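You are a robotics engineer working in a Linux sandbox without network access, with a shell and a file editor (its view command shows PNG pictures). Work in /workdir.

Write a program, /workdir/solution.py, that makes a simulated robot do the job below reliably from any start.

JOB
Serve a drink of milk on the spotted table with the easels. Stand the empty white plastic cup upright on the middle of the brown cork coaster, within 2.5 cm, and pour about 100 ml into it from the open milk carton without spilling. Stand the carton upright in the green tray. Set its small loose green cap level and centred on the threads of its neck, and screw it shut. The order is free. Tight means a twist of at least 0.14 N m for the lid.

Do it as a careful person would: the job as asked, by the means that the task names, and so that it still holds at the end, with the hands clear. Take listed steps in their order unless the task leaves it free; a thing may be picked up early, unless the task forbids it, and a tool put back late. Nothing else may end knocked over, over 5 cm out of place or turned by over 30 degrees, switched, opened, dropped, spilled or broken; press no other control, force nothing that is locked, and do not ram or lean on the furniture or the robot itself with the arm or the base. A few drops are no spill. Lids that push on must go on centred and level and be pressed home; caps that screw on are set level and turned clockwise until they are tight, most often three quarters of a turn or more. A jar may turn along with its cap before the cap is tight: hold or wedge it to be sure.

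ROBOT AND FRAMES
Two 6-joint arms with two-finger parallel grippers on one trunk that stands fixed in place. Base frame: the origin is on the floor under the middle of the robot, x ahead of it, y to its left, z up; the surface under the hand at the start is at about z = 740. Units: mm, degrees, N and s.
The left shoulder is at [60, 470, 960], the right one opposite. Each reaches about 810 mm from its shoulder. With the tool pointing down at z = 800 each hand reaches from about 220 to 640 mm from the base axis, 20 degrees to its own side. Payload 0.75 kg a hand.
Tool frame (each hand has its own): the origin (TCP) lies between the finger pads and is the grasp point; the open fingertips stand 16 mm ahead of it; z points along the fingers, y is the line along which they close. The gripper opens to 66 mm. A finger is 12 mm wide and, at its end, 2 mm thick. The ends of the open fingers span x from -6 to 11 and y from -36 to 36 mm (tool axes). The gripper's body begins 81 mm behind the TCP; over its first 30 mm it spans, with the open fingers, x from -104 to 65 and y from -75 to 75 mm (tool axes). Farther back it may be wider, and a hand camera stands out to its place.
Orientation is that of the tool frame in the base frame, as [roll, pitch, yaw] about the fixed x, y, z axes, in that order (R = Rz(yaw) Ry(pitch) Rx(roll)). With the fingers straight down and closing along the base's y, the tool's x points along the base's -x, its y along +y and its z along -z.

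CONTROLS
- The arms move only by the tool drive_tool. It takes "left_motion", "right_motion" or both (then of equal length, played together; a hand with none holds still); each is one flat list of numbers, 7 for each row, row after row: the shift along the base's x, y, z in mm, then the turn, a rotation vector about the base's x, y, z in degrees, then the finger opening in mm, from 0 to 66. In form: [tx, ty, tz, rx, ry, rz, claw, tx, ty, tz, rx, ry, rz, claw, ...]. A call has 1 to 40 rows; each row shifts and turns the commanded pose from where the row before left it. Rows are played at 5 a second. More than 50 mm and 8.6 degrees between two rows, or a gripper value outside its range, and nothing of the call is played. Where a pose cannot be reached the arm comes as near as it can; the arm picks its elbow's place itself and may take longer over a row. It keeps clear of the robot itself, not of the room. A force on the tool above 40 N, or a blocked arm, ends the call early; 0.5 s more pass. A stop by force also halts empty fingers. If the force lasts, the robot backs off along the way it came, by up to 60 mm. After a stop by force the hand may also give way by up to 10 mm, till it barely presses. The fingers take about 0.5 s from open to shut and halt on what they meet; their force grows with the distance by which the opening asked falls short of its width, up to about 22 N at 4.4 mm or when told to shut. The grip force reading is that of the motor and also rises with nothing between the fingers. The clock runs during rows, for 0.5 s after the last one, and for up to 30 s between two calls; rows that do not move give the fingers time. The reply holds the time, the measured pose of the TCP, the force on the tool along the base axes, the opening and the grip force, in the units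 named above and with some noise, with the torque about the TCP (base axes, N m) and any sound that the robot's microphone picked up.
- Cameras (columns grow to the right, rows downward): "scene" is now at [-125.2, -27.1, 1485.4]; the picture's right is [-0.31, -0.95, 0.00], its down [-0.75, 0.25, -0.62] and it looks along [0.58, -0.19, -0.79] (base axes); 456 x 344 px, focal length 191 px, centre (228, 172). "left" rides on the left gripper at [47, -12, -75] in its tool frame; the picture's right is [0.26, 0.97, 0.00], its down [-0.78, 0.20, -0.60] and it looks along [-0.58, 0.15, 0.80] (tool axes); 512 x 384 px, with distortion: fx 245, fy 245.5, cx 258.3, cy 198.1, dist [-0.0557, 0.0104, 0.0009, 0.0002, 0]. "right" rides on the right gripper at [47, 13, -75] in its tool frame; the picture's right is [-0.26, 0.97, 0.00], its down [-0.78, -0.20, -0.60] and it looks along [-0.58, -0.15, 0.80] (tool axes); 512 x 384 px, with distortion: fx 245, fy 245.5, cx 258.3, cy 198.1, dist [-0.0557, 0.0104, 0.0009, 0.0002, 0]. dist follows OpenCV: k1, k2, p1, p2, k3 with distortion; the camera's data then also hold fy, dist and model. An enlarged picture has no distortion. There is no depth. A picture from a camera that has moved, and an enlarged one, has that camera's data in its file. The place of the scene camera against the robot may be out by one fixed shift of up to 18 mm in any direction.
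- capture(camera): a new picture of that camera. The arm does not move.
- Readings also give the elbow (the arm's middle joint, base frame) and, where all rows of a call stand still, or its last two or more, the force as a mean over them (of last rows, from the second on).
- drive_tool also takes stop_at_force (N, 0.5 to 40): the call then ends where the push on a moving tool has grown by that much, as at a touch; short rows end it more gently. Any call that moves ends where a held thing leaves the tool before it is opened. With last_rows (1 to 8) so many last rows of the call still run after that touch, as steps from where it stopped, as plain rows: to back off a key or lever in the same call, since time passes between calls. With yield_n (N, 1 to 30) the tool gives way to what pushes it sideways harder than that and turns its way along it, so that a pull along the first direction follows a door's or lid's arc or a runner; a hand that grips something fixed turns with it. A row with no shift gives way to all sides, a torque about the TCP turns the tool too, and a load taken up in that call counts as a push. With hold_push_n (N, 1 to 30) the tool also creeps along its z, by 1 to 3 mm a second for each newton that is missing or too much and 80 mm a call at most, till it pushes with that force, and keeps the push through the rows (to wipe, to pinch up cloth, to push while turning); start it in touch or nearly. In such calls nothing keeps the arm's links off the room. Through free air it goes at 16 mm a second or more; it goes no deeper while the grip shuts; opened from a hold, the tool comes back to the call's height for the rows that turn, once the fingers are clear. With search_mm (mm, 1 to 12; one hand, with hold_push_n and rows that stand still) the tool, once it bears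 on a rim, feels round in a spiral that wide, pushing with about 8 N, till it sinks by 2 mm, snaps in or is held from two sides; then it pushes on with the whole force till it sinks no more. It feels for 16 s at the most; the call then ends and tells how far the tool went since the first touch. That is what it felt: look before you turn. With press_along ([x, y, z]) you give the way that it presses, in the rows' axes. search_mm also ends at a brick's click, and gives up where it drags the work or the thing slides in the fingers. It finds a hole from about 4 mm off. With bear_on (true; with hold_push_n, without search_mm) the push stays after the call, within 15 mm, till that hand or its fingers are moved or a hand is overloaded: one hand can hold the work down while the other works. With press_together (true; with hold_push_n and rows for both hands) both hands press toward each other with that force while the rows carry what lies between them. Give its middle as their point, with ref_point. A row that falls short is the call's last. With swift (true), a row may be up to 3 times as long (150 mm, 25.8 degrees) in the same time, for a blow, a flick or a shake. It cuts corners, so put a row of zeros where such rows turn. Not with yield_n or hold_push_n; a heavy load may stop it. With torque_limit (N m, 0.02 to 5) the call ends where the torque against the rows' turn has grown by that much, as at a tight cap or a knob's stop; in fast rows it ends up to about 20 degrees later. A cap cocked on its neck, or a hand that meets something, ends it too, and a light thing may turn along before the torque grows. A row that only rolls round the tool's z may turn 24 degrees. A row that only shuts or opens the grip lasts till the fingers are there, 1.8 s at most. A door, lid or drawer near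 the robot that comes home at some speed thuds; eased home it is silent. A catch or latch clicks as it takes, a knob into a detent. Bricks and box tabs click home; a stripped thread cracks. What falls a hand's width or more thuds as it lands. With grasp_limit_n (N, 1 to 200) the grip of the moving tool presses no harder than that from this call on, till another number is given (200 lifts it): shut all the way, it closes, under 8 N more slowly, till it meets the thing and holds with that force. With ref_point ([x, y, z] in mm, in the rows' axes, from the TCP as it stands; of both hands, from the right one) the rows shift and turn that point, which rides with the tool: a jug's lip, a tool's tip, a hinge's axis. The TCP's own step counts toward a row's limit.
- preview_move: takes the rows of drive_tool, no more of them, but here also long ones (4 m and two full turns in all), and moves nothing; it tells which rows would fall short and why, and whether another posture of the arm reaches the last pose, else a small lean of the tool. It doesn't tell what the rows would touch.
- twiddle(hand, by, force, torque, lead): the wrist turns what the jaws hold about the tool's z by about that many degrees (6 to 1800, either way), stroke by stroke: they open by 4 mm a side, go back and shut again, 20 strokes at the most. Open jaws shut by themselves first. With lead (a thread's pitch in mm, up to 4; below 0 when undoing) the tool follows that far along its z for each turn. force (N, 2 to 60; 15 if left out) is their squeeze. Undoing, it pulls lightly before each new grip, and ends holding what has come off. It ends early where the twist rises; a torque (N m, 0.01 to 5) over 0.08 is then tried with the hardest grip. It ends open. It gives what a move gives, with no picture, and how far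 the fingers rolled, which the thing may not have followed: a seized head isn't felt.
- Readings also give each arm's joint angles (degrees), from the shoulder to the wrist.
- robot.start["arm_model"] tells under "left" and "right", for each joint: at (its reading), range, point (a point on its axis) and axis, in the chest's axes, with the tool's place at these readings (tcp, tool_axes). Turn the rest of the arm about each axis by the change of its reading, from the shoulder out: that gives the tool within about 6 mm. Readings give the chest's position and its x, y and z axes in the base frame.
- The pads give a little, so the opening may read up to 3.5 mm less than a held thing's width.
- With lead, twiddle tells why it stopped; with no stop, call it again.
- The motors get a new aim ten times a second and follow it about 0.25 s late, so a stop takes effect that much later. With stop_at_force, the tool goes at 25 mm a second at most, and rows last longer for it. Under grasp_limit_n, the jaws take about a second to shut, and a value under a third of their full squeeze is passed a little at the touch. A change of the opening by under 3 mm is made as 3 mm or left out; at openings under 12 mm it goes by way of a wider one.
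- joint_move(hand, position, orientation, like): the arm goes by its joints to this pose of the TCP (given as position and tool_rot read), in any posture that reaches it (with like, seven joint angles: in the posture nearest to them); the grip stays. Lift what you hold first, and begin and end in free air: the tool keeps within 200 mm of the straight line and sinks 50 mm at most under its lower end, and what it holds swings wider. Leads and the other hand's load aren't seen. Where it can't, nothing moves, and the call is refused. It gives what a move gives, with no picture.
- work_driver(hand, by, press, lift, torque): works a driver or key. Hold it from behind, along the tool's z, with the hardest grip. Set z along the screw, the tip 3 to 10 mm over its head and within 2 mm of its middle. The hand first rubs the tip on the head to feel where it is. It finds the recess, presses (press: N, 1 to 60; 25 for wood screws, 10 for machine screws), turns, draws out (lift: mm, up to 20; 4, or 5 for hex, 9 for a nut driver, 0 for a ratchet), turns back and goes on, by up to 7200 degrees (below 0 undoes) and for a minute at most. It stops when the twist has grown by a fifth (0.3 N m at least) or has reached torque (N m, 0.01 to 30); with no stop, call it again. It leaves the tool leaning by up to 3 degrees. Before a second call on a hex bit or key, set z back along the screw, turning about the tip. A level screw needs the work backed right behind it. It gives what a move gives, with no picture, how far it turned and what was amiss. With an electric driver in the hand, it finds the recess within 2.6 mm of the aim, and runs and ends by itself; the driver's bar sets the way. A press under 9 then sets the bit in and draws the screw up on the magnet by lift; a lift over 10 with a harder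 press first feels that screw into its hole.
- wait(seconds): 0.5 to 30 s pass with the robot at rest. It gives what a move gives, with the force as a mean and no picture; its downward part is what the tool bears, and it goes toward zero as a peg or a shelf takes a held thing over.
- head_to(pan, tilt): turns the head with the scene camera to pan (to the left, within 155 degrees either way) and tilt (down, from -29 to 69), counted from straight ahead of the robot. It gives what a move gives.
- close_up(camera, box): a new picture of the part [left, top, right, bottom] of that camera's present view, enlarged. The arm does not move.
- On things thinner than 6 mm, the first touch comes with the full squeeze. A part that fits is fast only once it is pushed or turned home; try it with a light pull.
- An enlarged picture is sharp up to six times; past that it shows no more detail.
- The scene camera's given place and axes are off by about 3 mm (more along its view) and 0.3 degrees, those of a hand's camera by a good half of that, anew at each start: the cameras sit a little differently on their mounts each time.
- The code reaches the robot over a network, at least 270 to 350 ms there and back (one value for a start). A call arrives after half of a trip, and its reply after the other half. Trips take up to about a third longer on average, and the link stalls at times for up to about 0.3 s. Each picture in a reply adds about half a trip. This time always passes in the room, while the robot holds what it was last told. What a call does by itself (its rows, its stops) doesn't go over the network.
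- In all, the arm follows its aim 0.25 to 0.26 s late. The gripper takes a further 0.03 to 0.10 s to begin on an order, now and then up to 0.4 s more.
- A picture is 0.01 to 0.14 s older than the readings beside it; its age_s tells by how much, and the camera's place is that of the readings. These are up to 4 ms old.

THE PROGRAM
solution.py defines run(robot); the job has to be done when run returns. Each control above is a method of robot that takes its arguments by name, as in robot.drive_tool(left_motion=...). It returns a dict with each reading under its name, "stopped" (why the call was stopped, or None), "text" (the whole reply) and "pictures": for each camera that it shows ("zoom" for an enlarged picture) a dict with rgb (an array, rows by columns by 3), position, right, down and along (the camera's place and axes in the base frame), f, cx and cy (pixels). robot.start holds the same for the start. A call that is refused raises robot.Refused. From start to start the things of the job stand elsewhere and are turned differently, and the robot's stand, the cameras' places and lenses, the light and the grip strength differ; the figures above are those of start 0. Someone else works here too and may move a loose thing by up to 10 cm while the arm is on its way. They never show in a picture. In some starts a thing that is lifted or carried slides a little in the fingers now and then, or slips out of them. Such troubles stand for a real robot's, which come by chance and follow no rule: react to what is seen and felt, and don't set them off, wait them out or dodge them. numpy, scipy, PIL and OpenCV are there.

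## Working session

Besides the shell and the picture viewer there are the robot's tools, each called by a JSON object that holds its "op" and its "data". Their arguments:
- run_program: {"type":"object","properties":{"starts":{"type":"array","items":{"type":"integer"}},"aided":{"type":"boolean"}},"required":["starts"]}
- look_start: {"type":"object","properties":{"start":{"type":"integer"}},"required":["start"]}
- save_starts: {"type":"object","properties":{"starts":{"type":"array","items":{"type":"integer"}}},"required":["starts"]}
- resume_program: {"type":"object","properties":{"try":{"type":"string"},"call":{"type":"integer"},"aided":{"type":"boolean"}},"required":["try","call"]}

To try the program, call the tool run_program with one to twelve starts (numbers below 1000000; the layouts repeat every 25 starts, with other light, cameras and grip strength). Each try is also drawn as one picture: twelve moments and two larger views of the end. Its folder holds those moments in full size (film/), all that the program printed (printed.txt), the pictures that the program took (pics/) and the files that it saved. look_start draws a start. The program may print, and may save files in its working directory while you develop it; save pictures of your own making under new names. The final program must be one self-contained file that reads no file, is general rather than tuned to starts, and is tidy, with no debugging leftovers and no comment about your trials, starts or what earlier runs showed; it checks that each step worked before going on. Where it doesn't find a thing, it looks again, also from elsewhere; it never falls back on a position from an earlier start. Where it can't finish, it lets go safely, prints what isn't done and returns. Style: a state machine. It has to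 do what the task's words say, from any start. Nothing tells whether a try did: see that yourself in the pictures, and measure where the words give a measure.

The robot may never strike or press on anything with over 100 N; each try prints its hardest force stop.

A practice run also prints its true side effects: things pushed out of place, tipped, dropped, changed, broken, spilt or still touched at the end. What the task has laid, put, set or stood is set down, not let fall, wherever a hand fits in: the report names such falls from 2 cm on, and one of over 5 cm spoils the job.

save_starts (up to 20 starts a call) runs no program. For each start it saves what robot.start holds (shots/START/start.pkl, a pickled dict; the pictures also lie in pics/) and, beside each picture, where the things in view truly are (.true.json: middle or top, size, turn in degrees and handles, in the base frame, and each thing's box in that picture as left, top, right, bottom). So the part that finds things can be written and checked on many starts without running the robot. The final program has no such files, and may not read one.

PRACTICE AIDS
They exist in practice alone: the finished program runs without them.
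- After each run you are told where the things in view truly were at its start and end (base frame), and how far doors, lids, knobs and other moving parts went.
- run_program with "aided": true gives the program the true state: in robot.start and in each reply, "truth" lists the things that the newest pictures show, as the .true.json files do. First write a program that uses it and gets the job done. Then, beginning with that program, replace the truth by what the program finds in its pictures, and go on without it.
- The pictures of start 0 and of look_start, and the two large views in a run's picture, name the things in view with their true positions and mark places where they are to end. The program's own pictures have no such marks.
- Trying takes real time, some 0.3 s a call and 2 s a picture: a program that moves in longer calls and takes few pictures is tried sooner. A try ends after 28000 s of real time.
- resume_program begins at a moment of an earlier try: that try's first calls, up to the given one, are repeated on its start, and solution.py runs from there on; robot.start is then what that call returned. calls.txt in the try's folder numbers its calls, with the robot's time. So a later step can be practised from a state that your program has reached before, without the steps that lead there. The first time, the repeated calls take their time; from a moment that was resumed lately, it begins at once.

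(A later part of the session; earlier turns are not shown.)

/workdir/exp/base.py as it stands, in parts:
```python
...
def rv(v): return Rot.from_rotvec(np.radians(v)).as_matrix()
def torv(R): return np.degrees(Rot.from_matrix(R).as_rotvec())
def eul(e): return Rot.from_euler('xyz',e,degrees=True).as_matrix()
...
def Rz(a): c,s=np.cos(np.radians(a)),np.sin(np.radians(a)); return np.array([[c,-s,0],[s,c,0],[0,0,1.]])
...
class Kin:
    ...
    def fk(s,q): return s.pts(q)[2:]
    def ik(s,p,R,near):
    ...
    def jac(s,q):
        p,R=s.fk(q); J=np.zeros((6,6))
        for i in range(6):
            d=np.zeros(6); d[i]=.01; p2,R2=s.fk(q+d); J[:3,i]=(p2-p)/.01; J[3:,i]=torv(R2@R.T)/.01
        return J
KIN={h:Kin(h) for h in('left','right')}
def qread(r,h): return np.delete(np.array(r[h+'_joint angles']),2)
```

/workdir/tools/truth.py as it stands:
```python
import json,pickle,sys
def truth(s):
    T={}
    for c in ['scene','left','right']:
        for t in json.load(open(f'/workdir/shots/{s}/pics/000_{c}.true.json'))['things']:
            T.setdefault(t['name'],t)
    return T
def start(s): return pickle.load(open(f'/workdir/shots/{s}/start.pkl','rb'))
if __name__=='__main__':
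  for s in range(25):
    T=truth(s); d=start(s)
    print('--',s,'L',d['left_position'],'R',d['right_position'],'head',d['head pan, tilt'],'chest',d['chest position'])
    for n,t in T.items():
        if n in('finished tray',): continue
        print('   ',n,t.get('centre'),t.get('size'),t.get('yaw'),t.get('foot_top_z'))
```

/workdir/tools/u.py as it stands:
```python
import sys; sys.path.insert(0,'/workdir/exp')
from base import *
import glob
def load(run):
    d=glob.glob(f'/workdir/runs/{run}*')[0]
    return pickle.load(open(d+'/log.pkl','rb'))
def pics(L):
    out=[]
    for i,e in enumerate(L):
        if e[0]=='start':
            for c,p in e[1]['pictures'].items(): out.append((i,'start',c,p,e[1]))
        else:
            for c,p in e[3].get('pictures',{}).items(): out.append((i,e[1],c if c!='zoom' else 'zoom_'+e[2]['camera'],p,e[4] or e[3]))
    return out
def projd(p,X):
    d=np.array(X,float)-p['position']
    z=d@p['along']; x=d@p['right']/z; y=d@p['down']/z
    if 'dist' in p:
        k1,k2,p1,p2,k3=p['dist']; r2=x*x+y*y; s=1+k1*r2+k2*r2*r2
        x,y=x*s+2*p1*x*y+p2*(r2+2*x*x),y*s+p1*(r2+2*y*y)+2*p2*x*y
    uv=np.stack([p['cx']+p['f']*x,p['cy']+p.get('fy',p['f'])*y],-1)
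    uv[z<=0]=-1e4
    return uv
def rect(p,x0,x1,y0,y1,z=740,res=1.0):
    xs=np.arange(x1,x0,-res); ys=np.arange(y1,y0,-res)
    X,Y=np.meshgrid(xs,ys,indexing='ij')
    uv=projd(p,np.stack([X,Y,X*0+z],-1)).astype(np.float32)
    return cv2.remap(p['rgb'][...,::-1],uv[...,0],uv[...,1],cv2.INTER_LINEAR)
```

```bash
cd /workdir; cat > exp/vis.py <<'E'
from scipy.optimize import least_squares
TABLE=740.
class View:
    def __init__(s,pic):
        s.rgb=np.asarray(pic['rgb']); s.p=np.array(pic['position'],float)
        U,_,V=np.linalg.svd(np.array([pic['right'],pic['down'],pic['along']],float).T); s.R=U@V
        s.f=np.array([pic['f'],pic.get('fy',pic['f'])]); s.c=np.array([pic['cx'],pic['cy']],float)-PIX
        s.dist=np.array(pic['dist'],float) if 'dist' in pic else None
        s.size=np.array(s.rgb.shape[1::-1])
    def moved(s,R,t):
        import copy
        v=copy.copy(s); v.p=R@s.p+t; v.R=R@s.R; return v
    def project(s,X):
        d=(np.asarray(X,float)-s.p)@s.R; z=np.maximum(d[...,2],1e-3); x=d[...,0]/z; y=d[...,1]/z
        if s.dist is not None:
            k1,k2,p1,p2,k3=s.dist; r2=np.minimum(x*x+y*y,3); g=1+r2*(k1+r2*(k2+r2*k3))
            x,y=x*g+2*p1*x*y+p2*(r2+2*x*x),y*g+p1*(r2+2*y*y)+2*p2*x*y
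        return np.stack([x,y],-1)*s.f+s.c
    def rays(s,uv):
        n=(np.asarray(uv,float)-s.c)/s.f
        if s.dist is not None: n=cv2.undistortPoints(n.reshape(-1,1,2),np.eye(3),s.dist).reshape(n.shape)
        d=np.concatenate([n,np.ones(n.shape[:-1]+(1,))],-1)@s.R.T
        return d/np.linalg.norm(d,axis=-1,keepdims=True)
    def hit(s,uv,z):
        d=s.rays(uv); return s.p+d*((z-s.p[2])/d[...,2])[...,None]
    def inside(s,uv,m=0): return np.all((uv>=m)&(uv<=s.size-1-m),-1)
    def plan(s,lo,hi,z,res):
        X,Y=np.meshgrid(np.arange(lo[0],hi[0],res),np.arange(lo[1],hi[1],res),indexing='ij')
        P=np.stack([X,Y,np.full_like(X,z,float)],-1); uv=np.clip(s.project(P),-9,9999).astype(np.float32)
        return cv2.remap(s.rgb,uv[...,0],uv[...,1],cv2.INTER_LINEAR),P,s.inside(uv,1)
PIX=0.5
def disc(r): return cv2.getStructuringElement(cv2.MORPH_ELLIPSE,(2*r+1,2*r+1))
def find_dots(v,dbg=None):
    res=1.25; lo=np.array([100.,-800]); hi=np.array([900.,800])
    im,P,ok=v.plan(lo,hi,TABLE,res)
    g=cv2.GaussianBlur(im.astype(np.float32),(0,0),.8)
    red=g[...,0]; back=cv2.morphologyEx(red,cv2.MORPH_CLOSE,disc(7))
    dark=1-red/np.maximum(back,1)
    n,lab,st,cen=cv2.connectedComponentsWithStats(((dark>.15)&ok).astype(np.uint8))
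    out=[]
    yy,xx=np.mgrid[-9:10,-9:10]; rr=np.hypot(xx,yy); ring=(rr>6.5)&(rr<9); core=rr<6.5
    for i in range(1,n):
        if not 12<st[i,4]<130 or max(st[i,2:4])>17: continue
        x,y=np.round(cen[i]).astype(int); w=np.s_[y-9:y+10,x-9:x+10]
        if min(x,y)<9 or ok[w].shape!=(19,19) or not ok[w][ring].all(): continue
        ground=g[w][ring]; m=ground.mean(0)
        if ground[:,0].min()<.72*m[0] or m[0]<55 or m[2]<.5*m[0] or m[1]>1.1*m[0]: continue
        d=dark[w]*core; top=d.max(); k=np.maximum(d-.4*top,0); k/=k.sum()
        mx,my=(k*xx).sum(),(k*yy).sum()
        out.append([*(P[y,x,:2]+res*np.array([my,mx])),TABLE,top])
    out=np.array(out).reshape(-1,4)
    if dbg is not None:
        im=im[...,::-1].copy()
        for o in out: cv2.circle(im,(int((o[1]-lo[1])/res),int((o[0]-lo[0])/res)),9,(0,0,255),1)
        dbg.append(im[::-1,::-1])
    return out[:,:3],out[:,3]
E
cat >> tools/u.py <<'E'
exec(open('/workdir/exp/vis.py').read())
E
cd tools; cat > lat.py <<'E'
from u import *
np.set_printoptions(precision=3)
for run in ['005_start0','005_start16','005_start9','004']:
    P=pics(load(run)); D=[]; dbg=[]
    for i,t,c,p,r in P:
        if t=='survey':
            v=View(p); D.append(find_dots(v,dbg)[0])
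    X=np.vstack(D); d=X-v.p
    def pts(x):
        dd=d@rv([x[0],x[1],0]).T; return (v.p+dd*((740-v.p[2])/dd[:,2])[:,None])[:,:2]
    def res(x):
        q=pts(x)@Rz(x[2])[:2,:2].T-x[3:5]
        B=np.array([[0,x[5]],[x[6],x[5]/2+x[7]]]); k=q@np.linalg.inv(B); return ((k-np.round(k))@B)
    best=None
    for py in np.arange(43.5,45.5,.25):
      for px in np.arange(26.2,27.6,.2):
        B=np.array([[0,py],[px,py/2]]); k=X[:,:2]@np.linalg.inv(B); z=np.exp(2j*np.pi*k).mean(0); sc=np.abs(z).sum()
        if best is None or sc>best[0]: best=(sc,py,px,np.angle(z)/2/np.pi@B)
    x=least_squares(lambda x:res(x).ravel(),[0,0,0,*best[3],best[1],best[2],0],loss='cauchy',f_scale=1).x
    e=np.linalg.norm(res(x),axis=1)
    print(run,len(X),x,x[5]/x[6],'med',np.median(e),(e<1).mean(),(e<2).mean())
    if run.endswith('t16'):
        im=np.max(dbg,0)
        for p,r in zip(X,res(x)):
            a=np.array([im.shape[1]-(p[1]+800)/1.25,im.shape[0]-(p[0]-100)/1.25]); cv2.line(im,tuple(a.astype(int)),tuple((a-r[::-1]*10).astype(int)),(255,0,0),2)
        cv2.imwrite('../view/a.png',im)
E
python3 lat.py
```

```text
005_start0 327 [ 0.163  0.019  0.159  8.438 30.102 44.713 26.836 -0.001] 1.6661502661299552 med 0.16448103084763252 0.8226299694189603 0.8685015290519877
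005_start16 401 [  0.     -0.14    0.001 -10.919  13.413  44.025  26.404   0.003] 1.6673863095537045 med 0.2113723868462194 0.7406483790523691 0.8054862842892768
005_start9 522 [ -0.401   0.04    0.199 -11.725 -35.433  44.703  26.784   0.003] 1.6690374119755842 med 0.239345812687437 0.6762452107279694 0.7222222222222222
004 375 [-0.164  0.271  0.268  3.375 10.274 44.391 26.634  0.003] 1.6667352497080294 med 0.2614642144315811 0.6133333333333333 0.6666666666666666
```

View /workdir/view/a.png

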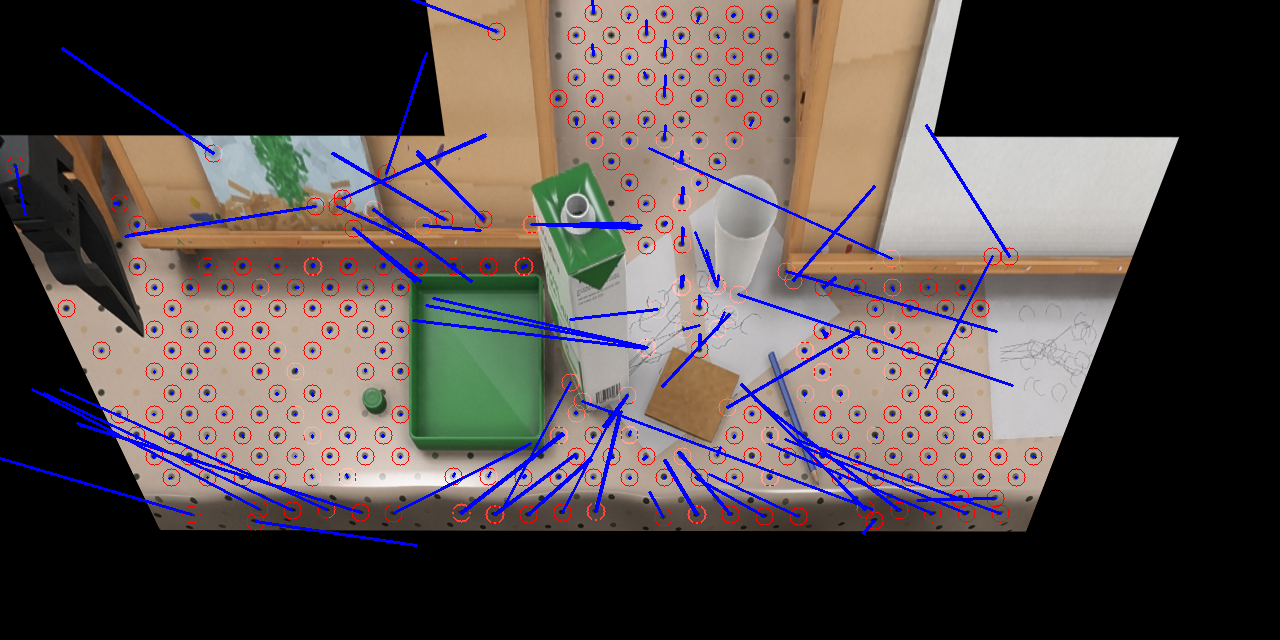

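```bash
cd /workdir; cat >> exp/vis.py <<'E'
CELL=np.array([[0,400/9],[400/15,200/9]]); INV=np.linalg.inv(CELL)
WAVES=2*np.pi*np.c_[INV,INV.sum(1)]
def off_lattice(q):
    k=q@INV; base=np.floor(k)
    c=(k-base)[...,None,:]-np.array([[0,0],[0,1],[1,0],[1,1]])
    c=c@CELL; i=np.argmin((c*c).sum(-1),-1)
    return np.take_along_axis(c,i[...,None,None],-2)[...,0,:]
def fit_dots(p,dirs,span=7.,step=1.0):
    """returns rotation, new position (mod lattice), inliers, residual"""
    a=np.arange(-span,span+1e-6,step)
    W=np.stack(np.meshgrid(a,a,a,indexing='ij'),-1).reshape(-1,3); Rs=Rot.from_rotvec(np.radians(W)).as_matrix()
    d=np.einsum('nij,kj->nki',Rs,dirs); q=d[...,:2]/-d[...,2:]
    cands=[]
    for dz in (-14,-7,0,7,14):
        z=np.exp(1j*((q*(p[2]+dz-TABLE))@WAVES).astype(np.float32)).sum(1); sc=np.abs(z).sum(1)
        for i in np.argsort(-sc)[:2]: cands.append((sc[i],W[i],dz,-np.angle(z[i,:2])/2/np.pi@CELL))
    cands.sort(key=lambda c:-c[0]); best=None
    for sc,w,dz,t in cands[:4]:
        def ground(x):
            d=dirs@rv(x[:3]).T; return x[3:5]+d[:,:2]/-d[:,2:]*(p[2]+x[5]-TABLE)
        x=np.r_[w,t,dz]
        for s in (3,1.5,.7,.4):
            g=ground(x); node=g-off_lattice(g)
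            sol=least_squares(lambda x:(ground(x)-node).ravel(),x,loss='cauchy',f_scale=s,max_nfev=15); x=sol.x
        e=np.linalg.norm(off_lattice(ground(x)),axis=1); k=e<1.5; score=np.exp(-e*e/2).sum()
        if best is None or score>best[0]:
            cov=np.linalg.pinv(sol.jac.T@sol.jac)*.09
            best=(score,rv(x[:3]),np.array([x[3],x[4],p[2]+x[5]]),k,np.median(e[k]) if k.any() else 9,np.sqrt(np.diag(cov)))
    return best[1:]
E
cd tools; cat > lat2.py <<'E'
from u import *
np.set_printoptions(precision=2)
out={}
for run in ['005_start0','005_start16','005_start9']:
    P=pics(load(run)); D=[]
    for i,t,c,p,r in P:
        if t=='survey':
            v=View(p); D.append(find_dots(v)[0])
    X=np.vstack(D); d=X-v.p; d/=np.linalg.norm(d,axis=1)[:,None]
    R,pos,k,e,sd=fit_dots(v.p,d,1,.33)
    print(run,'scene',torv(R),pos-v.p,k.sum(),len(k),e,sd)
    org=None; rows=[]
    for i,t,c,p,r in P:
        if t=='cal' or (t=='start' and c!='scene'):
            t0=time.time()
            v=View(p); X=find_dots(v)[0]
            if len(X)<8: print('few',len(X)); continue
            d=X-v.p; d/=np.linalg.norm(d,axis=1)[:,None]
            R,pos,k,e,sd=fit_dots(v.p,d)
            tcp=np.array(r[c+'_position']); true=pos+R@(tcp-v.p); err=true-tcp
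            if org is None: org=err[:2].copy()
            err[:2]=off_lattice(err[:2]-org)
            Rt=eul(r[c+'_tool_rot'])
            rows.append((c,qread(r,c),err,torv(R),k.sum(),sd))
            if run.endswith('t0'): print(c[0],qread(r,c).round(0),'dp',err,'rot',torv(R),'tool',torv(R)@Rt,k.sum(),len(k),round(e,2),sd[:3].max().round(2),round(time.time()-t0,1))
    out[run]=rows
pickle.dump(out,open('cal.pkl','wb'))
E
python3 lat2.py
```

```text
005_start0 scene [0.16 0.03 0.16] [125.66  -8.07  -4.42] 277 327 0.13997323592785196 [0.01 0.01 0.01 0.11 0.17 0.1 ]
r [ 32.  -1.  81.   0. 100.  32.] dp [0.   0.   5.48] rot [-0.09  1.53 -0.61] tool [0.08 1.53 0.61] 86 100 0.2 0.04 0.4
l [ 63.  32.  46.   0. 103.  63.] dp [-0.49 11.52  7.92] rot [-0.21  1.82 -3.19] tool [0.19 1.78 3.22] 81 90 0.15 0.03 0.4
l [ 16.  -8. 123.   3.  70.  77.] dp [-0.94 13.01  7.15] rot [-1.87  1.12 -1.92] tool [-0.26  2.04  2.06] 70 71 0.14 0.05 0.3
l [ 38.  13.  85.   4.  94. -28.] dp [-1.91 10.21  9.57] rot [-1.64  1.41 -2.44] tool [ 1.55 -0.48  2.83] 43 78 0.24 0.03 0.4
l [ 34.  -6. 117.  -7.  78.  29.] dp [-2.05 13.55  6.95] rot [-1.43  2.12 -1.91] tool [1.48 1.53 2.37] 84 91 0.14 0.04 0.5
l [ 47.  17.  73.   8. 112.  19.] dp [ 0.31 12.06  9.86] rot [-2.12  2.39 -2.52] tool [1.72 1.04 3.54] 94 106 0.15 0.04 0.4
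l [ 32.  15.  87.  -9. 104.   0.] dp [ 0.33 12.61  7.81] rot [-2.42  2.63 -1.91] tool [2.26 0.59 3.32] 93 104 0.13 0.03 0.4
l [42. 13. 86. 22. 83. 78.] dp [ 0.87 12.08 10.16] rot [-1.87  0.84 -2.48] tool [-0.04  1.93  2.57] 55 59 0.15 0.04 0.3
l [ 45.   5. 101.  -0.  96. -16.] dp [-1.52 11.92  7.98] rot [-1.95  2.57 -1.97] tool [ 2.27 -0.18  3.02] 79 89 0.13 0.05 0.4
l [ 42.  14.  74.  12. 103.  45.] dp [ 0.4  12.3  10.56] rot [-1.97  1.61 -2.86] tool [1.06 1.71 3.26] 86 95 0.15 0.04 0.4
l [ 20.  -8. 108.  11.  98.  60.] dp [-0.53 12.43 10.66] rot [-2.82  1.   -2.36] tool [0.61 2.14 3.09] 90 93 0.16 0.04 0.4
l [ 55.   1.  90.   2.  76. 106.] dp [-2.5  12.37  8.04] rot [-0.07  1.21 -2.66] tool [-1.15  1.33  2.34] 66 79 0.19 0.05 0.3
l [57.  8. 88. -0. 74. 88.] dp [-1.48 12.8   7.47] rot [-0.01  1.4  -2.47] tool [-0.69  1.61  2.23] 66 76 0.2 0.04 0.3
l [ 33.  -6. 100.   7.  95.  97.] dp [-1.45 12.27  9.98] rot [-1.91  1.65 -2.65] tool [-0.96  1.93  2.96] 89 94 0.15 0.04 0.4
l [ 41.  21.  74.  -4. 109. -26.] dp [ 0.92 12.1   8.36] rot [-2.12  2.67 -2.27] tool [ 2.18 -0.5   3.43] 66 82 0.14 0.06 0.4
l [ 14.  -7. 106.  10.  83. -23.] dp [ 0.51 13.67  9.22] rot [-2.3   0.46 -2.48] tool [ 2.2  -0.53  2.55] 56 72 0.16 0.04 0.3
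l [51. 22. 62. -2. 99.  4.] dp [-0.08 12.24  8.02] rot [-0.82  1.87 -2.96] tool [1.84 0.56 3.04] 38 57 0.25 0.02 0.3
l [ 52.  17.  86.  -7.  82. -16.] dp [-0.72 12.35  6.44] rot [-0.64  2.2  -2.24] tool [ 2.03 -0.02  2.48] 35 62 0.21 0.02 0.3
r [43.  6. 85. -4. 89. 65.] dp [ 0.82 -0.83  4.43] rot [-0.4   1.53 -0.89] tool [1.   1.29 0.79] 72 83 0.2 0.03 0.3
r [49. 11. 82.  2. 88. 68.] dp [1.16 0.02 4.65] rot [-0.58  1.58 -0.76] tool [1.03 1.29 0.81] 78 98 0.2 0.02 0.4
r [ 44.  32.  50.   1. 121.   8.] dp [ 2.27 -0.43  6.87] rot [-0.37  1.59 -0.61] tool [-0.81  1.52  0.26] 89 102 0.18 0.02 0.4
r [57. 20. 70.  2. 97. 77.] dp [1.15 0.07 4.98] rot [-0.87  1.42 -0.69] tool [1.25 1.12 0.64] 81 100 0.27 0.02 0.4
r [ 29.   7.  85.  -5. 103.  13.] dp [ 0.8  -1.27  5.57] rot [ 0.11  1.57 -0.95] tool [-0.69  1.6   0.57] 93 107 0.21 0.02 0.5
r [ 30.  -7. 111.   2.  91.  46.] dp [-0.83 -0.87  5.7 ] rot [-0.02  1.6  -0.97] tool [0.28 1.68 0.77] 58 67 0.12 0.04 0.3
r [46. 16. 79. -4. 93. 76.] dp [ 1.58 -0.56  4.62] rot [-0.55  1.51 -0.91] tool [1.24 1.17 0.71] 64 85 0.2 0.02 0.4
r [ 20.  -6. 109.  14. 100.  10.] dp [-0.46  0.16  7.13] rot [ 0.38  1.64 -0.65] tool [-0.91  1.44  0.59] 67 81 0.15 0.02 0.3
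r [ 22.  -2. 119.   9.  84.  15.] dp [-0.66 -0.15  5.53] rot [ 0.21  1.64 -1.03] tool [-0.74  1.58  0.87] 43 51 0.11 0.04 0.3
r [ 25. -24. 119.  -3.  77.   4.] dp [-0.45 -0.72  3.41] rot [ 0.37  1.7  -0.95] tool [-0.83  1.5   1.  ] 78 99 0.2 0.03 0.4
r [ 21.  -6. 125.  -7.  57. -41.] dp [ 0.75 -1.85  1.8 ] rot [ 0.42  1.73 -1.36] tool [-1.77  0.51  1.28] 70 101 0.24 0.01 0.5
r [ 32. -10. 127. -13.  77.  86.] dp [-1.09 -2.61  3.63] rot [-0.39  1.42 -1.46] tool [1.56 0.96 0.98] 39 43 0.14 0.07 0.3
r [ 26. -26. 125.  -8.  69.  91.] dp [-0.4  -2.05  2.92] rot [ 0.13  1.63 -1.17] tool [1.55 0.63 1.11] 39 47 0.14 0.09 0.3
r [ 34.  -4. 100.  19.  86.  66.] dp [-0.31  0.53  5.92] rot [-0.18  1.69 -0.37] tool [0.88 1.25 0.82] 62 84 0.21 0.02 0.3
r [ 19.  -1.  95.   4. 101. -28.] dp [ 0.44 -0.99  6.25] rot [ 0.53  1.74 -0.78] tool [-1.77  0.69  0.57] 101 128 0.2 0.02 0.6
r [ 29.  -9. 115.   5.  83.  24.] dp [-0.55 -0.26  4.67] rot [ 0.08  1.65 -0.93] tool [-0.32  1.63  0.9 ] 85 105 0.17 0.02 0.5
005_start16 scene [-0.01 -0.17 -0.01] [116.46 -13.37   6.87] 308 401 0.1479281044474075 [0.01 0.01 0.01 0.1  0.18 0.11]
005_start9 scene [-0.41 -0.05  0.19] [118.5   -9.45  -5.2 ] 362 522 0.14154923213503262 [0.01 0.01 0.01 0.1  0.16 0.1 ]
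```

```bash
cd /workdir/tools; cat > lat3.py <<'E'
from u import *
np.set_printoptions(precision=2)
out=pickle.load(open('cal.pkl','rb'))
def grav(K,q):
    e,w,p,R=K.pts(q); H=Rz(K.s*q[0]); f=H[:,0]
    ms=[((K.S+e)/2,.8),(e+(w-e)*.4,.75),(w,.12),(w+R[:,2]*90,.75)]
    J=K.jac(q); ax=J[3:].T; org=[K.S,K.S,e,w,w,w]; first=[0,0,1,2,3,3]
    return np.array([sum(np.cross(c-org[i],[0,0,-9.81*m])@ax[i] for c,m in ms[first[i]:])/1000 for i in range(6)])
for run,rows in out.items():
  for h in('left','right'):
    K=KIN[h]; D=[r for r in rows if r[0]==h and r[4]>20]
    G=[grav(K,r[1]) for r in D]
    for mode in (0,1,2):
        def res(x):
            o=[]
            for (c,q,err,w,n,sd),g in zip(D,G):
                p0,R0=K.fk(q); dq=x[:6].copy()
                if mode==2: dq[[1,2,4]]+=x[14:17]*g[[1,2,4]]
                p,R=K.fk(q+dq)
                if mode>=1: p=p+R@x[8:11]; R=R@rv(x[11:14])
                o.append(np.r_[p-p0+[x[6],x[7],0]-err,torv(R@R0.T@rv(w).T)*4])
            return np.array(o)
        s=least_squares(lambda x:np.r_[res(x).ravel(),x[:6]*.05,x[8:11]*.15,x[11:14]*1.5,x[14:]*.3],np.zeros(17),loss='soft_l1')
        r=res(s.x).std(0); r[3:]/=4
        print(run[4:],h[0],mode,s.x[:6],s.x[6:8],s.x[8:14] if mode else '',s.x[14:] if mode==2 else '','res',r)
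E
python3 lat3.py
```

```text
start0 l 0 [-0.89  0.17 -1.72  1.84  2.18 -3.51] [-0.4  12.38]   res [1.25 2.07 0.52 0.16 0.15 0.19]
start0 l 1 [-1.    0.34 -1.02  1.94  1.32 -3.67] [-1.67 12.19] [ 0.21  0.61 -5.04 -0.15 -0.07  0.  ]  res [0.77 1.87 0.7  0.13 0.11 0.08]
start0 l 2 [-1.02  0.75 -0.43  1.97  1.26 -3.7 ] [-2.45 12.59] [ 0.17  0.79 -5.43 -0.19 -0.11  0.  ] [-0.04 -0.23 -0.49] res [0.77 1.72 0.63 0.16 0.11 0.08]
start0 r 0 [-0.55 -0.   -0.79  0.86  2.2   0.27] [3.5  1.48]   res [0.94 1.75 0.6  0.12 0.07 0.11]
start0 r 1 [-0.45  0.03 -0.32  0.9   1.84  0.35] [5.43 1.47] [ 1.56 -0.12 -2.43 -0.08 -0.15  0.  ]  res [0.9  1.75 0.67 0.05 0.04 0.04]
start0 r 2 [-0.4  -0.09  1.67  0.94  1.93  0.41] [6.29 1.61] [ 1.73 -0.37 -2.   -0.06 -0.19  0.  ] [ 0.01 -0.6   0.25] res [0.67 1.7  0.42 0.07 0.08 0.05]
start16 l 0 [-0.4  -0.44 -0.27  0.89 -1.22  1.87] [1.93 3.41]   res [1.2  2.26 0.84 0.11 0.07 0.14]
start16 l 1 [-0.55  0.11 -0.33  0.95 -1.73  1.7 ] [-0.6   2.49] [ 0.44  1.41 -4.37 -0.11 -0.01 -0.  ]  res [0.66 2.04 0.84 0.1  0.05 0.07]
start16 l 2 [-0.52  0.27  0.12  0.96 -1.82  1.73] [-0.62  2.8 ] [ 0.49  1.46 -4.76 -0.12 -0.03 -0.  ] [-0.02 -0.13 -0.43] res [0.66 1.98 0.8  0.11 0.05 0.06]
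start16 r 0 [-0.67  0.09 -0.95  2.4  -0.26 -3.89] [ 2.02 -7.44]   res [1.01 1.59 1.23 0.11 0.05 0.09]
start16 r 1 [-0.8   0.15 -0.88  2.19 -0.56 -4.02] [ 0.63 -4.97] [ 0.63 -1.41 -1.1  -0.19  0.26 -0.  ]  res [0.87 1.34 1.1  0.1  0.04 0.04]
start16 r 2 [-0.79  0.38  1.63  2.24 -0.44 -4.01] [ 0.15 -5.63] [ 0.74 -1.28 -1.35 -0.15  0.19 -0.  ] [ 0.   -0.88 -0.13] res [0.73 1.1  0.83 0.08 0.12 0.05]
start9 l 0 [ 0.48 -0.14 -0.74 -2.25  0.58 -1.31] [-4.65  4.16]   res [1.65 2.89 0.87 0.1  0.08 0.17]
start9 l 1 [ 0.45  0.45 -0.57 -2.31 -0.19 -1.34] [-5.52  4.72] [ 3.14  0.11 -5.42  0.05  0.03  0.  ]  res [0.99 2.18 0.76 0.1  0.06 0.1 ]
start9 l 2 [ 0.5   0.47 -0.96 -2.26 -0.38 -1.29] [-5.36  5.12] [ 3.16  0.23 -5.95  0.    0.01  0.  ] [ 0.    0.14 -0.94] res [0.91 2.09 0.73 0.13 0.09 0.09]
start9 r 0 [ 0.78 -0.64 -0.28 -2.32  1.62  1.24] [3.   1.62]   res [1.1  2.31 0.8  0.08 0.05 0.11]
start9 r 1 [ 0.64  0.06 -0.36 -2.39  1.01  1.1 ] [1.06 1.63] [ 1.63  0.67 -4.95 -0.06  0.01  0.  ]  res [0.87 1.3  0.94 0.08 0.05 0.04]
start9 r 2 [ 0.48  0.79  1.95 -2.29  1.14  0.92] [-0.35  1.71] [ 1.85  0.85 -5.29  0.04 -0.1   0.  ] [-0.07 -0.83 -0.07] res [0.81 1.13 0.55 0.07 0.12 0.05]
```

```bash
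cd /workdir/tools; cat > col.py <<'E'
from u import *
from truth import *
np.set_printoptions(precision=2)
S={}
for s in range(25):
    d=start(s); T=truth(s); tr=np.array(T['lid']['centre'])-[300,170,745]
    for cam in('scene','left','right'):
        v=View(d['pictures'][cam])
        def col(X,r):
            uv=v.project(X).round().astype(int)
            if not v.inside(uv,r+1): return None
            return np.median(v.rgb[uv[1]-r:uv[1]+r+1,uv[0]-r:uv[0]+r+1].reshape(-1,3),0)
        r=2 if cam=='scene' else 5
        for n,X in dict(tray=T['finished work tray']['centre'],cork=T['cork coaster back']['centre'],cloth=tr+[330,300,740],board=tr+[520,30,810],cup=T['plastic cup']['centre'],paper=tr+[365,-635+100,740]).items():
            c=col(np.array(X,float),r)
            if c is not None and c.max()>60: S.setdefault((n,cam=='scene'),[]).append(c)
for k in sorted(S):
    A=np.array(S[k])+1; F=np.c_[A.max(1),np.log(A[:,1]/A[:,0]),np.log(A[:,1]/A[:,2])]
    print(k,len(A),*[np.percentile(F[:,i],[0,10,50,90,100]) for i in range(3)])
E
python3 col.py
```

```text
('board', False) 30 [130.  182.7 209.5 236.3 253. ] [-0.33 -0.29 -0.25 -0.2   0.6 ] [0.26 0.31 0.35 0.38 0.54]
('board', True) 24 [ 64.   89.3 190.  222.3 230. ] [-0.33 -0.26 -0.22 -0.17  0.  ] [-0.05  0.19  0.32  0.38  0.39]
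('cloth', False) 23 [185.  194.6 211.  248.6 252. ] [-0.21 -0.17 -0.12 -0.09 -0.07] [0.05 0.09 0.14 0.16 0.17]
('cloth', True) 25 [158.  193.2 213.  242.  251. ] [-0.19 -0.14 -0.11 -0.08 -0.05] [0.06 0.08 0.12 0.16 0.17]
('cork', False) 39 [115.  135.  173.  199.6 219. ] [-0.39 -0.35 -0.29 -0.01  0.72] [0.06 0.36 0.5  0.53 0.74]
('cork', True) 25 [ 94.  121.2 169.  202.6 214. ] [-0.39 -0.33 -0.31 -0.25  0.73] [0.14 0.44 0.51 0.57 0.63]
('cup', False) 23 [ 82.  122.  156.  197.6 224. ] [-0.14 -0.09 -0.04 -0.01  0.72] [0.01 0.02 0.05 0.12 0.68]
('cup', True) 25 [118.  159.4 190.  223.  234. ] [-0.09 -0.07 -0.04  0.01  0.43] [-0.01  0.02  0.05  0.09  0.47]
('paper', False) 22 [159.  193.1 215.  240.2 246. ] [-0.19 -0.14 -0.12 -0.09 -0.01] [0.01 0.08 0.12 0.14 0.19]
('paper', True) 25 [157.  200.8 217.  244.6 252. ] [-0.2  -0.15 -0.12 -0.09 -0.06] [0.08 0.1  0.12 0.16 0.17]
('tray', False) 39 [123.  128.8 157.  178.2 197. ] [0.16 0.36 0.47 0.53 0.59] [0.09 0.37 0.48 0.53 0.61]
('tray', True) 25 [111.  137.6 157.  174.2 180. ] [0.32 0.34 0.45 0.55 0.59] [0.3  0.34 0.43 0.55 0.65]
```

```bash
cd /workdir/tools; cat > lat4.py <<'E'
from u import *
np.set_printoptions(precision=2)
out=pickle.load(open('cal.pkl','rb'))
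for run,rows in out.items():
  L=load(run)
  for h in('left','right'):
    K=KIN[h]; sg={}; prev=None
    for e in L:
        if e[0]=='cmd' and e[1]==h:
            r=e[3]; q=K.ik(np.array(r[h+'_position']),eul(r[h+'_tool_rot']),qread(r,h)); c=e[2]['cmd']; qc=K.ik(*c,q)
            if prev is not None and q is not None:
                t=.8; qb=K.ik(prev[0]+(c[0]-prev[0])*t,rv(torv(c[1]@prev[1].T)*t)@prev[1],q)
                sg[tuple(qread(r,h))]=np.clip((qc-qb)/.4,-1,1)
            prev=c
    D=[r for r in rows if r[0]==h and r[4]>20 and tuple(r[1]) in sg]
    def res(x):
        o=[]
        for (c,q,err,w,n,sd) in D:
            p0,R0=K.fk(q); dq=x[:6]+x[12:18]*sg[tuple(q)]
            p,R=K.fk(q+dq); R=R@rv(x[9:12])
            o.append(np.r_[p-p0+x[6:9]+R@x[18:21]-err,torv(R@R0.T@rv(w).T)*6])
        return np.array(o)
    s=least_squares(lambda x:np.r_[res(x).ravel(),x[:6]*.05,x[8]*.05,x[9:12]*2,x[12:18]*.3,x[18:]*.3],np.zeros(21),loss='soft_l1')
    r=res(s.x).std(0); r[3:]/=6
    print(run[4:],h[0],s.x[:6],s.x[6:9],'lash',s.x[12:18],'tool',s.x[18:],'res',r)
E
python3 lat4.py
```

```text
start0 l [-0.78  0.57 -0.42  2.    0.56 -3.52] [-0.41 13.47  8.9 ] lash [ 0.07  0.01  0.08  0.02  0.03 -0.04] tool [-0.27  0.95 -0.92] res [0.75 0.86 0.55 0.13 0.1  0.06]
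start0 r [-0.4   0.07  0.19  0.97  1.32  0.39] [5.76 1.25 6.01] lash [ 0.07  0.03  0.06 -0.    0.01  0.04] tool [ 0.68 -0.41  0.75] res [0.47 1.42 0.65 0.03 0.04 0.04]
start16 l [-0.5   0.4  -0.03  0.96 -2.24  1.72] [-0.78  3.28  8.4 ] lash [ 0.09  0.06  0.08  0.03  0.03 -0.05] tool [0.12 1.2  0.07] res [0.63 1.05 0.86 0.08 0.04 0.09]
start16 r [-0.68  0.35 -0.75  2.23 -0.77 -3.94] [ 1.35 -6.37  4.55] lash [ 0.04 -0.01  0.07 -0.01  0.05  0.03] tool [ 0.31 -1.35  1.46] res [0.58 0.96 0.83 0.05 0.06 0.08]
start9 l [ 0.52  0.79  0.03 -2.31 -1.03 -1.25] [-5.45  5.15 11.5 ] lash [ 0.13 -0.02 -0.    0.01  0.02 -0.1 ] tool [2.93 0.32 0.2 ] res [0.56 0.77 0.77 0.08 0.05 0.09]
start9 r [ 0.83  0.08  0.1  -2.31  0.58  1.28] [2.35 0.27 6.51] lash [0.06 0.01 0.07 0.   0.01 0.02] tool [ 1.15  0.65 -0.75] res [0.53 0.96 0.76 0.05 0.04 0.06]
```

```bash
cd /workdir; cat > src/10_geometry.py <<'E'
"""Serves a drink of milk: cup onto the coaster, 100 ml poured, carton into the tray, cap screwed on.

Units are mm, degrees and s. All places are kept in one table frame, which is tied to the
spots of the tablecloth: every picture that shows spots gives its camera's true pose, and
so corrects the arms' readings.
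"""
import copy

import cv2
import numpy as np
from scipy.optimize import least_squares
from scipy.spatial.transform import Rotation

TABLE = 740.0
UP = np.array([0.0, 0.0, 1.0])


class Trouble(Exception):
    """A step did not work; it may be tried again."""


# ---------------------------------------------------------------- geometry

def turn(vector):
    return Rotation.from_rotvec(np.radians(vector)).as_matrix()


def turn_of(matrix):
    return np.degrees(Rotation.from_matrix(matrix).as_rotvec())


def about_z(angle):
    c, s = np.cos(np.radians(angle)), np.sin(np.radians(angle))
    return np.array([[c, -s, 0.0], [s, c, 0.0], [0.0, 0.0, 1.0]])


def about_y(angle):
    c, s = np.cos(np.radians(angle)), np.sin(np.radians(angle))
    return np.array([[c, 0.0, s], [0.0, 1.0, 0.0], [-s, 0.0, c]])


def wrap(angle, period=360.0):
    return (angle + period / 2) % period - period / 2


def length(vector):
    return np.linalg.norm(vector, axis=-1)


def unit(vector):
    return vector / length(vector)[..., None]


def heading_of(vector):
    return np.degrees(np.arctan2(vector[1], vector[0]))


class Pose:
    """A place and an orientation; `a @ b` chains poses, `a.apply(x)` maps points."""

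    def __init__(self, p=(0.0, 0.0, 0.0), R=np.eye(3)):
        self.p, self.R = np.array(p, float), np.array(R, float)

    def __matmul__(self, other):
        return Pose(self.apply(other.p), self.R @ other.R)

    def apply(self, points):
        return np.asarray(points, float) @ self.R.T + self.p

    def local(self, points):
        return (np.asarray(points, float) - self.p) @ self.R

    def inverse(self):
        return Pose(-self.p @ self.R, self.R.T)

    def shifted(self, shift):
        return Pose(self.p + shift, self.R)

    def ahead(self, distance):
        return self.shifted(distance * self.R[:, 2])

    def turned(self, vector, centre=None):
        centre = self.p if centre is None else centre
        R = turn(vector)
        return Pose(centre + R @ (self.p - centre), R @ self.R)

    def towards(self, other, part):
        return Pose(self.p + part * (other.p - self.p), turn(part * turn_of(other.R @ self.R.T)) @ self.R)

    def gap(self, other):
        """Shift and turn that lead to the other pose."""
        return np.r_[other.p - self.p, turn_of(other.R @ self.R.T)]

    @property
    def yaw(self):
        return heading_of(self.R[:, 0])

    @property
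    def tilt(self):
        return np.degrees(np.arccos(np.clip(self.R[2, 2], -1, 1)))


def standing(x, y, z, yaw=0.0):
    return Pose((x, y, z), about_z(yaw))


def aimed(point, heading, pitch, flipped=False):
    """Tool pose pointing along `heading`, `pitch` below the level; flipped has the camera on top."""
    return Pose(point, about_z(heading) @ about_y(90 + pitch) @ about_z(180 * flipped))

E
cat > src/20_cameras.py <<'E'

# ---------------------------------------------------------------- cameras and the cloth

class View:
    """A picture with its camera model."""

    def __init__(self, picture):
        self.rgb = np.ascontiguousarray(picture["rgb"], np.uint8)
        u, _, v = np.linalg.svd(np.array([picture["right"], picture["down"], picture["along"]], float).T)
        self.pose = Pose(picture["position"], u @ v)
        self.focal = np.array([picture["f"], picture.get("fy", picture["f"])], float)
        self.centre = np.array([picture["cx"], picture["cy"]], float) - 0.5
        self.dist = np.array(picture["dist"], float) if "dist" in picture else None
        self.size = np.array(self.rgb.shape[1::-1])

    def placed(self, pose):
        view = copy.copy(self)
        view.pose = pose
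        return view

    def project(self, points):
        d = self.pose.local(points)
        depth = np.maximum(d[..., 2], 1e-3)
        x, y = d[..., 0] / depth, d[..., 1] / depth
        if self.dist is not None:
            k1, k2, p1, p2, k3 = self.dist
            r2 = np.minimum(x * x + y * y, 3.0)
            gain = 1 + r2 * (k1 + r2 * (k2 + r2 * k3))
            skew_x, skew_y = np.clip(x, -2, 2), np.clip(y, -2, 2)
            x, y = (x * gain + 2 * p1 * skew_x * skew_y + p2 * (r2 + 2 * skew_x ** 2),
                    y * gain + 2 * p2 * skew_x * skew_y + p1 * (r2 + 2 * skew_y ** 2))
        return np.clip(np.stack([x, y], -1) * self.focal + self.centre, -2e4, 2e4)

    def rays(self, pixels):
        flat = (np.asarray(pixels, float) - self.centre) / self.focal
        if self.dist is not None:
            flat = cv2.undistortPoints(flat.reshape(-1, 1, 2), np.eye(3), self.dist).reshape(flat.shape)
        return unit(np.concatenate([flat, np.ones(flat.shape[:-1] + (1,))], -1) @ self.pose.R.T)

    def on_level(self, pixels, z):
        rays = self.rays(pixels)
        return self.pose.p + rays * ((z - self.pose.p[2]) / rays[..., 2])[..., None]

    def shows(self, pixels, margin=1):
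        return np.all((pixels >= margin) & (pixels <= self.size - 1 - margin), -1)

    def sample(self, pixels):
        grid = np.asarray(pixels, np.float32)
        return cv2.remap(self.rgb.astype(np.float32), grid[..., 0], grid[..., 1], cv2.INTER_LINEAR,
                         borderMode=cv2.BORDER_REPLICATE)

    def from_above(self, low, high, z, step):
        """The level z as a map: colours, the points they belong to, and where the picture covers it."""
        x, y = np.meshgrid(np.arange(low[0], high[0], step), np.arange(low[1], high[1], step), indexing="ij")
        points = np.stack([x, y, np.full(x.shape, float(z))], -1)
        pixels = self.project(points)
        return self.sample(pixels), points, self.shows(pixels)


def disc(radius):
    return cv2.getStructuringElement(cv2.MORPH_ELLIPSE, (2 * radius + 1, 2 * radius + 1))


class Cloth:
    """The tablecloth's lattice of spots. The spots' differing shades tell one from the other."""

    CELL = np.array([[0.0, 400 / 9], [400 / 15, 200 / 9]])
    INDEX = np.linalg.inv(CELL)

    def __init__(self):
        self.origin = None
        self.shades = {}

    @staticmethod
    def spots(view):
        """Rays to the spots in a picture, and their shades."""
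        step = 1.25
        colour, points, covered = view.from_above((100, -800), (900, 800), TABLE, step)
        colour = cv2.GaussianBlur(colour, (0, 0), 0.8)
        red = colour[..., 0]
        dark = 1 - red / np.maximum(cv2.morphologyEx(red, cv2.MORPH_CLOSE, disc(7)), 1)
        _, _, stats, centres = cv2.connectedComponentsWithStats(((dark > 0.15) & covered).astype(np.uint8))
        rows, cols = np.mgrid[-9:10, -9:10]
        radius = np.hypot(rows, cols)
        ring, core = (radius > 6.5) & (radius < 9), radius < 6.5
        found, shades = [], []
        for stat, centre in zip(stats[1:], centres[1:]):
            col, row = np.round(centre).astype(int)
            patch = np.s_[row - 9:row + 10, col - 9:col + 10]
            if not 12 < stat[4] < 130 or max(stat[2:4]) > 17 or min(row, col) < 9:
                continue
            if covered[patch].shape != ring.shape or not covered[patch][ring].all():
                continue
            around = colour[patch][ring]
            r, g, b = around.mean(0)
            if around[:, 0].min() < 0.72 * r or r < 55 or b < 0.6 * r or g > 1.1 * r:
                continue
            depth = dark[patch] * core
            weight = np.maximum(depth - 0.4 * depth.max(), 0)
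            found.append(points[row, col] + step * np.array([(weight * rows).sum(), (weight * cols).sum(), 0]) / weight.sum())
            shades.append(depth.max())
        return unit(np.reshape(found, (-1, 3)) - view.pose.p), np.array(shades)

    @classmethod
    def nearest(cls, points):
        """Indices of the lattice nodes nearest to points."""
        corners = np.floor(points @ cls.INDEX)[:, None] + np.array([[0, 0], [0, 1], [1, 0], [1, 1]])
        best = np.argmin(length(corners @ cls.CELL - points[:, None]), 1)
        return corners[np.arange(len(points)), best]

    @classmethod
    def fit(cls, rays, height, doubt):
        """Turn, place (up to a lattice step) and height of a camera, and how well they are known."""
        def ground(x):
            d = rays @ turn(x[3:]).T
            return x[:2] - d[:, :2] / d[:, 2:] * x[2]

        angles = np.linspace(-doubt, doubt, 2 * int(max(doubt, 2.5) + 0.5) + 1)
        turns = np.stack(np.meshgrid(angles, angles, angles), -1).reshape(-1, 3)
        d = np.einsum("nij,kj->nki", turn(turns), rays)
        phase = -d[..., :2] / d[..., 2:] @ (2 * np.pi * np.c_[cls.INDEX, cls.INDEX.sum(1)])
        guesses = []
        for h in height + np.arange(-18, 19, 6):
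            waves = np.exp(1j * (phase * h).astype(np.float32)).sum(1)
            strength = np.abs(waves).sum(1)
            for i in np.argsort(-strength)[:2]:
                guesses.append((strength[i], np.r_[-np.angle(waves[i, :2]) / (2 * np.pi) @ cls.CELL, h, turns[i]]))
        best = None
        for _, x in sorted(guesses, key=lambda guess: -guess[0])[:4]:
            for scale in (3.0, 1.5, 0.7, 0.4):
                nodes = cls.nearest(ground(x))
                result = least_squares(lambda x: (ground(x) - nodes @ cls.CELL).ravel(), x,
                                       loss="cauchy", f_scale=scale, max_nfev=15)
                x = result.x
            miss = length(result.fun.reshape(-1, 2))
            score = np.exp(-miss ** 2 / 2).sum()
            if best is None or score > best[0]:
                spread = 0.2 * np.linalg.inv(result.jac.T @ result.jac + 1e-6 * np.eye(6))
                best = score, x, spread, nodes.astype(int), miss < 1.2
        return best[1:]

    def locate(self, views, doubt, reach=45.0):
        """True pose and covariance of the camera that took the views, or None if the spots don't tell."""
        guess = views[0].pose
        rays, shades = (np.concatenate(part) for part in zip(*map(self.spots, views)))
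        if len(rays) < 10:
            return None
        x, spread, nodes, good = self.fit(rays, guess.p[2] - TABLE, doubt)
        if good.sum() < max(10, 0.35 * len(rays)) or length(x[3:]) > 2 * doubt + 1:
            return None
        nodes, shades = nodes[good], shades[good]
        if self.origin is None:
            self.origin = guess.p[:2] - x[:2]
        middle = self.nearest((guess.p[:2] - self.origin - x[:2])[None])[0].astype(int)
        options = []
        for step in middle + np.array([(i, j) for i in range(-2, 3) for j in range(-2, 3)]):
            place = self.origin + x[:2] + step @ self.CELL
            off = length(place - guess.p[:2]) / reach
            pairs = [(self.shades[key], shade) for key, shade in zip(map(tuple, nodes + step), shades) if key in self.shades]
            likeness = np.corrcoef(np.transpose(pairs))[0, 1] * np.sqrt(len(pairs)) if len(pairs) > 5 else 0.0
            if off < 1:
                options.append((likeness - 4 * off ** 2, likeness, place, step))
        if not options:
            return None
        _, likeness, place, step = max(options, key=lambda option: option[0])
        if likeness > 3.5 or not self.shades:
            for key, shade in zip(map(tuple, nodes + step), shades):
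                self.shades.setdefault(key, shade)
        elif reach > 20:
            return None
        return Pose((*place, TABLE + x[2]), turn(x[3:]) @ guess.R), spread

E
cat > tools/lib.py <<'E'
import glob,pickle,sys,time,json
for _f in sorted(glob.glob('/workdir/src/[0-8]*.py')): exec(compile(open(_f).read(),_f,'exec'))
np.set_printoptions(precision=2,suppress=True,linewidth=200)
def rundir(run): return sorted(glob.glob(f'/workdir/runs/{run}*'))[0]
def load(run): return pickle.load(open(rundir(run)+'/log.pkl','rb'))
def pics(L):
    out=[]
    for i,e in enumerate(L):
        if e[0]=='start':
            for c,p in e[1]['pictures'].items(): out.append((i,'start',c,p,e[1]))
        elif e[0]!='cmd':
            for c,p in e[3].get('pictures',{}).items(): out.append((i,e[1],c if c!='zoom' else 'zoom_'+e[2]['camera'],p,e[4] or e[3]))
    return out
E
cd tools; cat > t1.py <<'E'
from lib import *
from truth import truth
for run in ['005_start0','005_start16','005_start9']:
    P=pics(load(run)); c=Cloth(); T=truth(int(run[9:]))
    V=[View(p) for i,t,_,p,r in P if t=='survey']
    pose,sp=c.locate(V,1.0); V=[v.placed(pose) for v in V]
    out=[]
    for name,z,f in (('lid',748,lambda c:np.log(c[...,1]/np.maximum(c[...,0],c[...,2]))>.15),('cork coaster back',743,lambda c:np.log(c[...,0]/c[...,2])>.55)):
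        X=np.array(T[name]['centre']); r=45 if name=='lid' else 95
        for v in V:
            col,pts,cov=v.from_above(X-r,X+r,z,.5); m=(f(col+1)&cov).astype('u1'); m=cv2.morphologyEx(m,cv2.MORPH_OPEN,disc(10))
            n,lab,st,cen=cv2.connectedComponentsWithStats(m)
            if n>1 and cov.all():
                k=1+np.argmin(length(cen[1:]-2*r)); print(run,name,pts[lab==k].mean(0)[:2]-X[:2],np.sqrt(st[k,4]/4).round(1))
    print('origin',c.origin,'scene moved',V[0].pose.p-View(P[0][3]).pose.p)
    for i,t,cam,p,r in P:
        if t=='cal' or (t=='start' and cam!='scene'):
            v=View(p); t0=time.time(); o=c.locate([v],6.,60)
            tcp=np.array(r[cam+'_position'])
            print(cam[0],None if o is None else (o[0]@v.pose.inverse()).apply(tcp).round()-tcp.round(),end='')
    print()
E
python3 t1.py
```

```text
005_start0 lid [11.53  0.98] 26.3
005_start0 lid [11.56  1.04] 26.4
005_start0 cork coaster back [20.81 -5.23] 82.1
origin [-125.65    8.07] scene moved [ 6.7  27.2  -1.52]
r [14. -9.  5.]l Nonel [13.  4.  7.]l Nonel [12.  5.  7.]l [14.  4.  9.]l [14.  4.  8.]l Nonel [12.  4.  8.]l [15.  4. 11.]l [13.  4. 10.]l Nonel Nonel [12.  4. 10.]l [15.  3.  8.]l [15.  4. 10.]l Nonel Noner [15. -9.  5.]r [16. -8.  4.]r [17. -9.  7.]r [15. -8.  5.]r [ 14. -10.   5.]r [ 13. -10.   6.]r [15. -9.  5.]r [14. -9.  8.]r [13. -9.  6.]r [14. -9.  3.]r [ 15. -10.   2.]r [ 13. -11.   4.]r Noner [14. -8.  6.]r [15. -9.  6.]r [13. -8.  5.]
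005_start16 lid [ 0.49 11.26] 26.6
005_start16 lid [ 0.51 11.37] 26.5
005_start16 cork coaster back [2.01 5.61] 90.8
origin [-116.46   13.37] scene moved [ 8.2  -5.3  16.38]
r [-4.  8.  8.]l [0. 7. 6.]l [ 2. 12.  4.]l [ 1. 11.  2.]l [ 4. 11.  2.]l [3. 6. 6.]l [2. 6. 5.]l [ 2. 11.  4.]l [0. 5. 7.]l [-1.  5.  5.]l [2. 9. 5.]l [3. 8. 3.]l [ 3. 13.  6.]l [3. 5. 6.]l [ 3. 10.  6.]l [ 3. 11.  5.]l [ 4. 11.  6.]l [2. 8. 3.]r [1. 7. 5.]r [2. 4. 2.]r [1. 6. 2.]r [1. 5. 7.]r [-2.  7.  7.]r [0. 6. 1.]r [3. 5. 5.]r [2. 3. 4.]r [2. 7. 4.]r [0. 3. 4.]r [0. 5. 4.]r [1. 3. 5.]r [2. 6. 5.]r [1. 4. 3.]r [1. 6. 6.]r [3. 5. 4.]
005_start9 lid [-1.53 13.15] 25.9
005_start9 lid [-1.58 13.15] 26.0
005_start9 cork coaster back [-0.46  4.92] 89.9
origin [-118.5     9.44] scene moved [-2.3 -9.2 -8.9]
r [2. 6. 8.]l [-4.  6.  5.]l [ 0. 14.  5.]l Nonel [-1. 15.  6.]l [ 0. 14.  8.]l [-2.  9.  2.]l [ 0. 15.  6.]l [-2. 10.  5.]l [-1. 15.  5.]l [-1.  7.  5.]l [-2.  7.  4.]l [ 1. 12.  5.]l [ 0. 13.  6.]l [-1. 17.  5.]l [-2. 10.  6.]l [ 0. 12.  5.]l [-1. 13.  4.]r [3. 6. 8.]r [1. 3. 3.]r [2. 2. 6.]r [2. 6. 7.]r [2. 8. 8.]r [3. 5. 9.]r [2. 3. 7.]r [2. 7. 8.]r [1. 2. 6.]r [0. 3. 4.]r [1. 2. 6.]r [-1.  4.  5.]r [1. 2. 7.]r [1. 3. 5.]r [2. 3. 6.]r [1. 3. 5.]
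```

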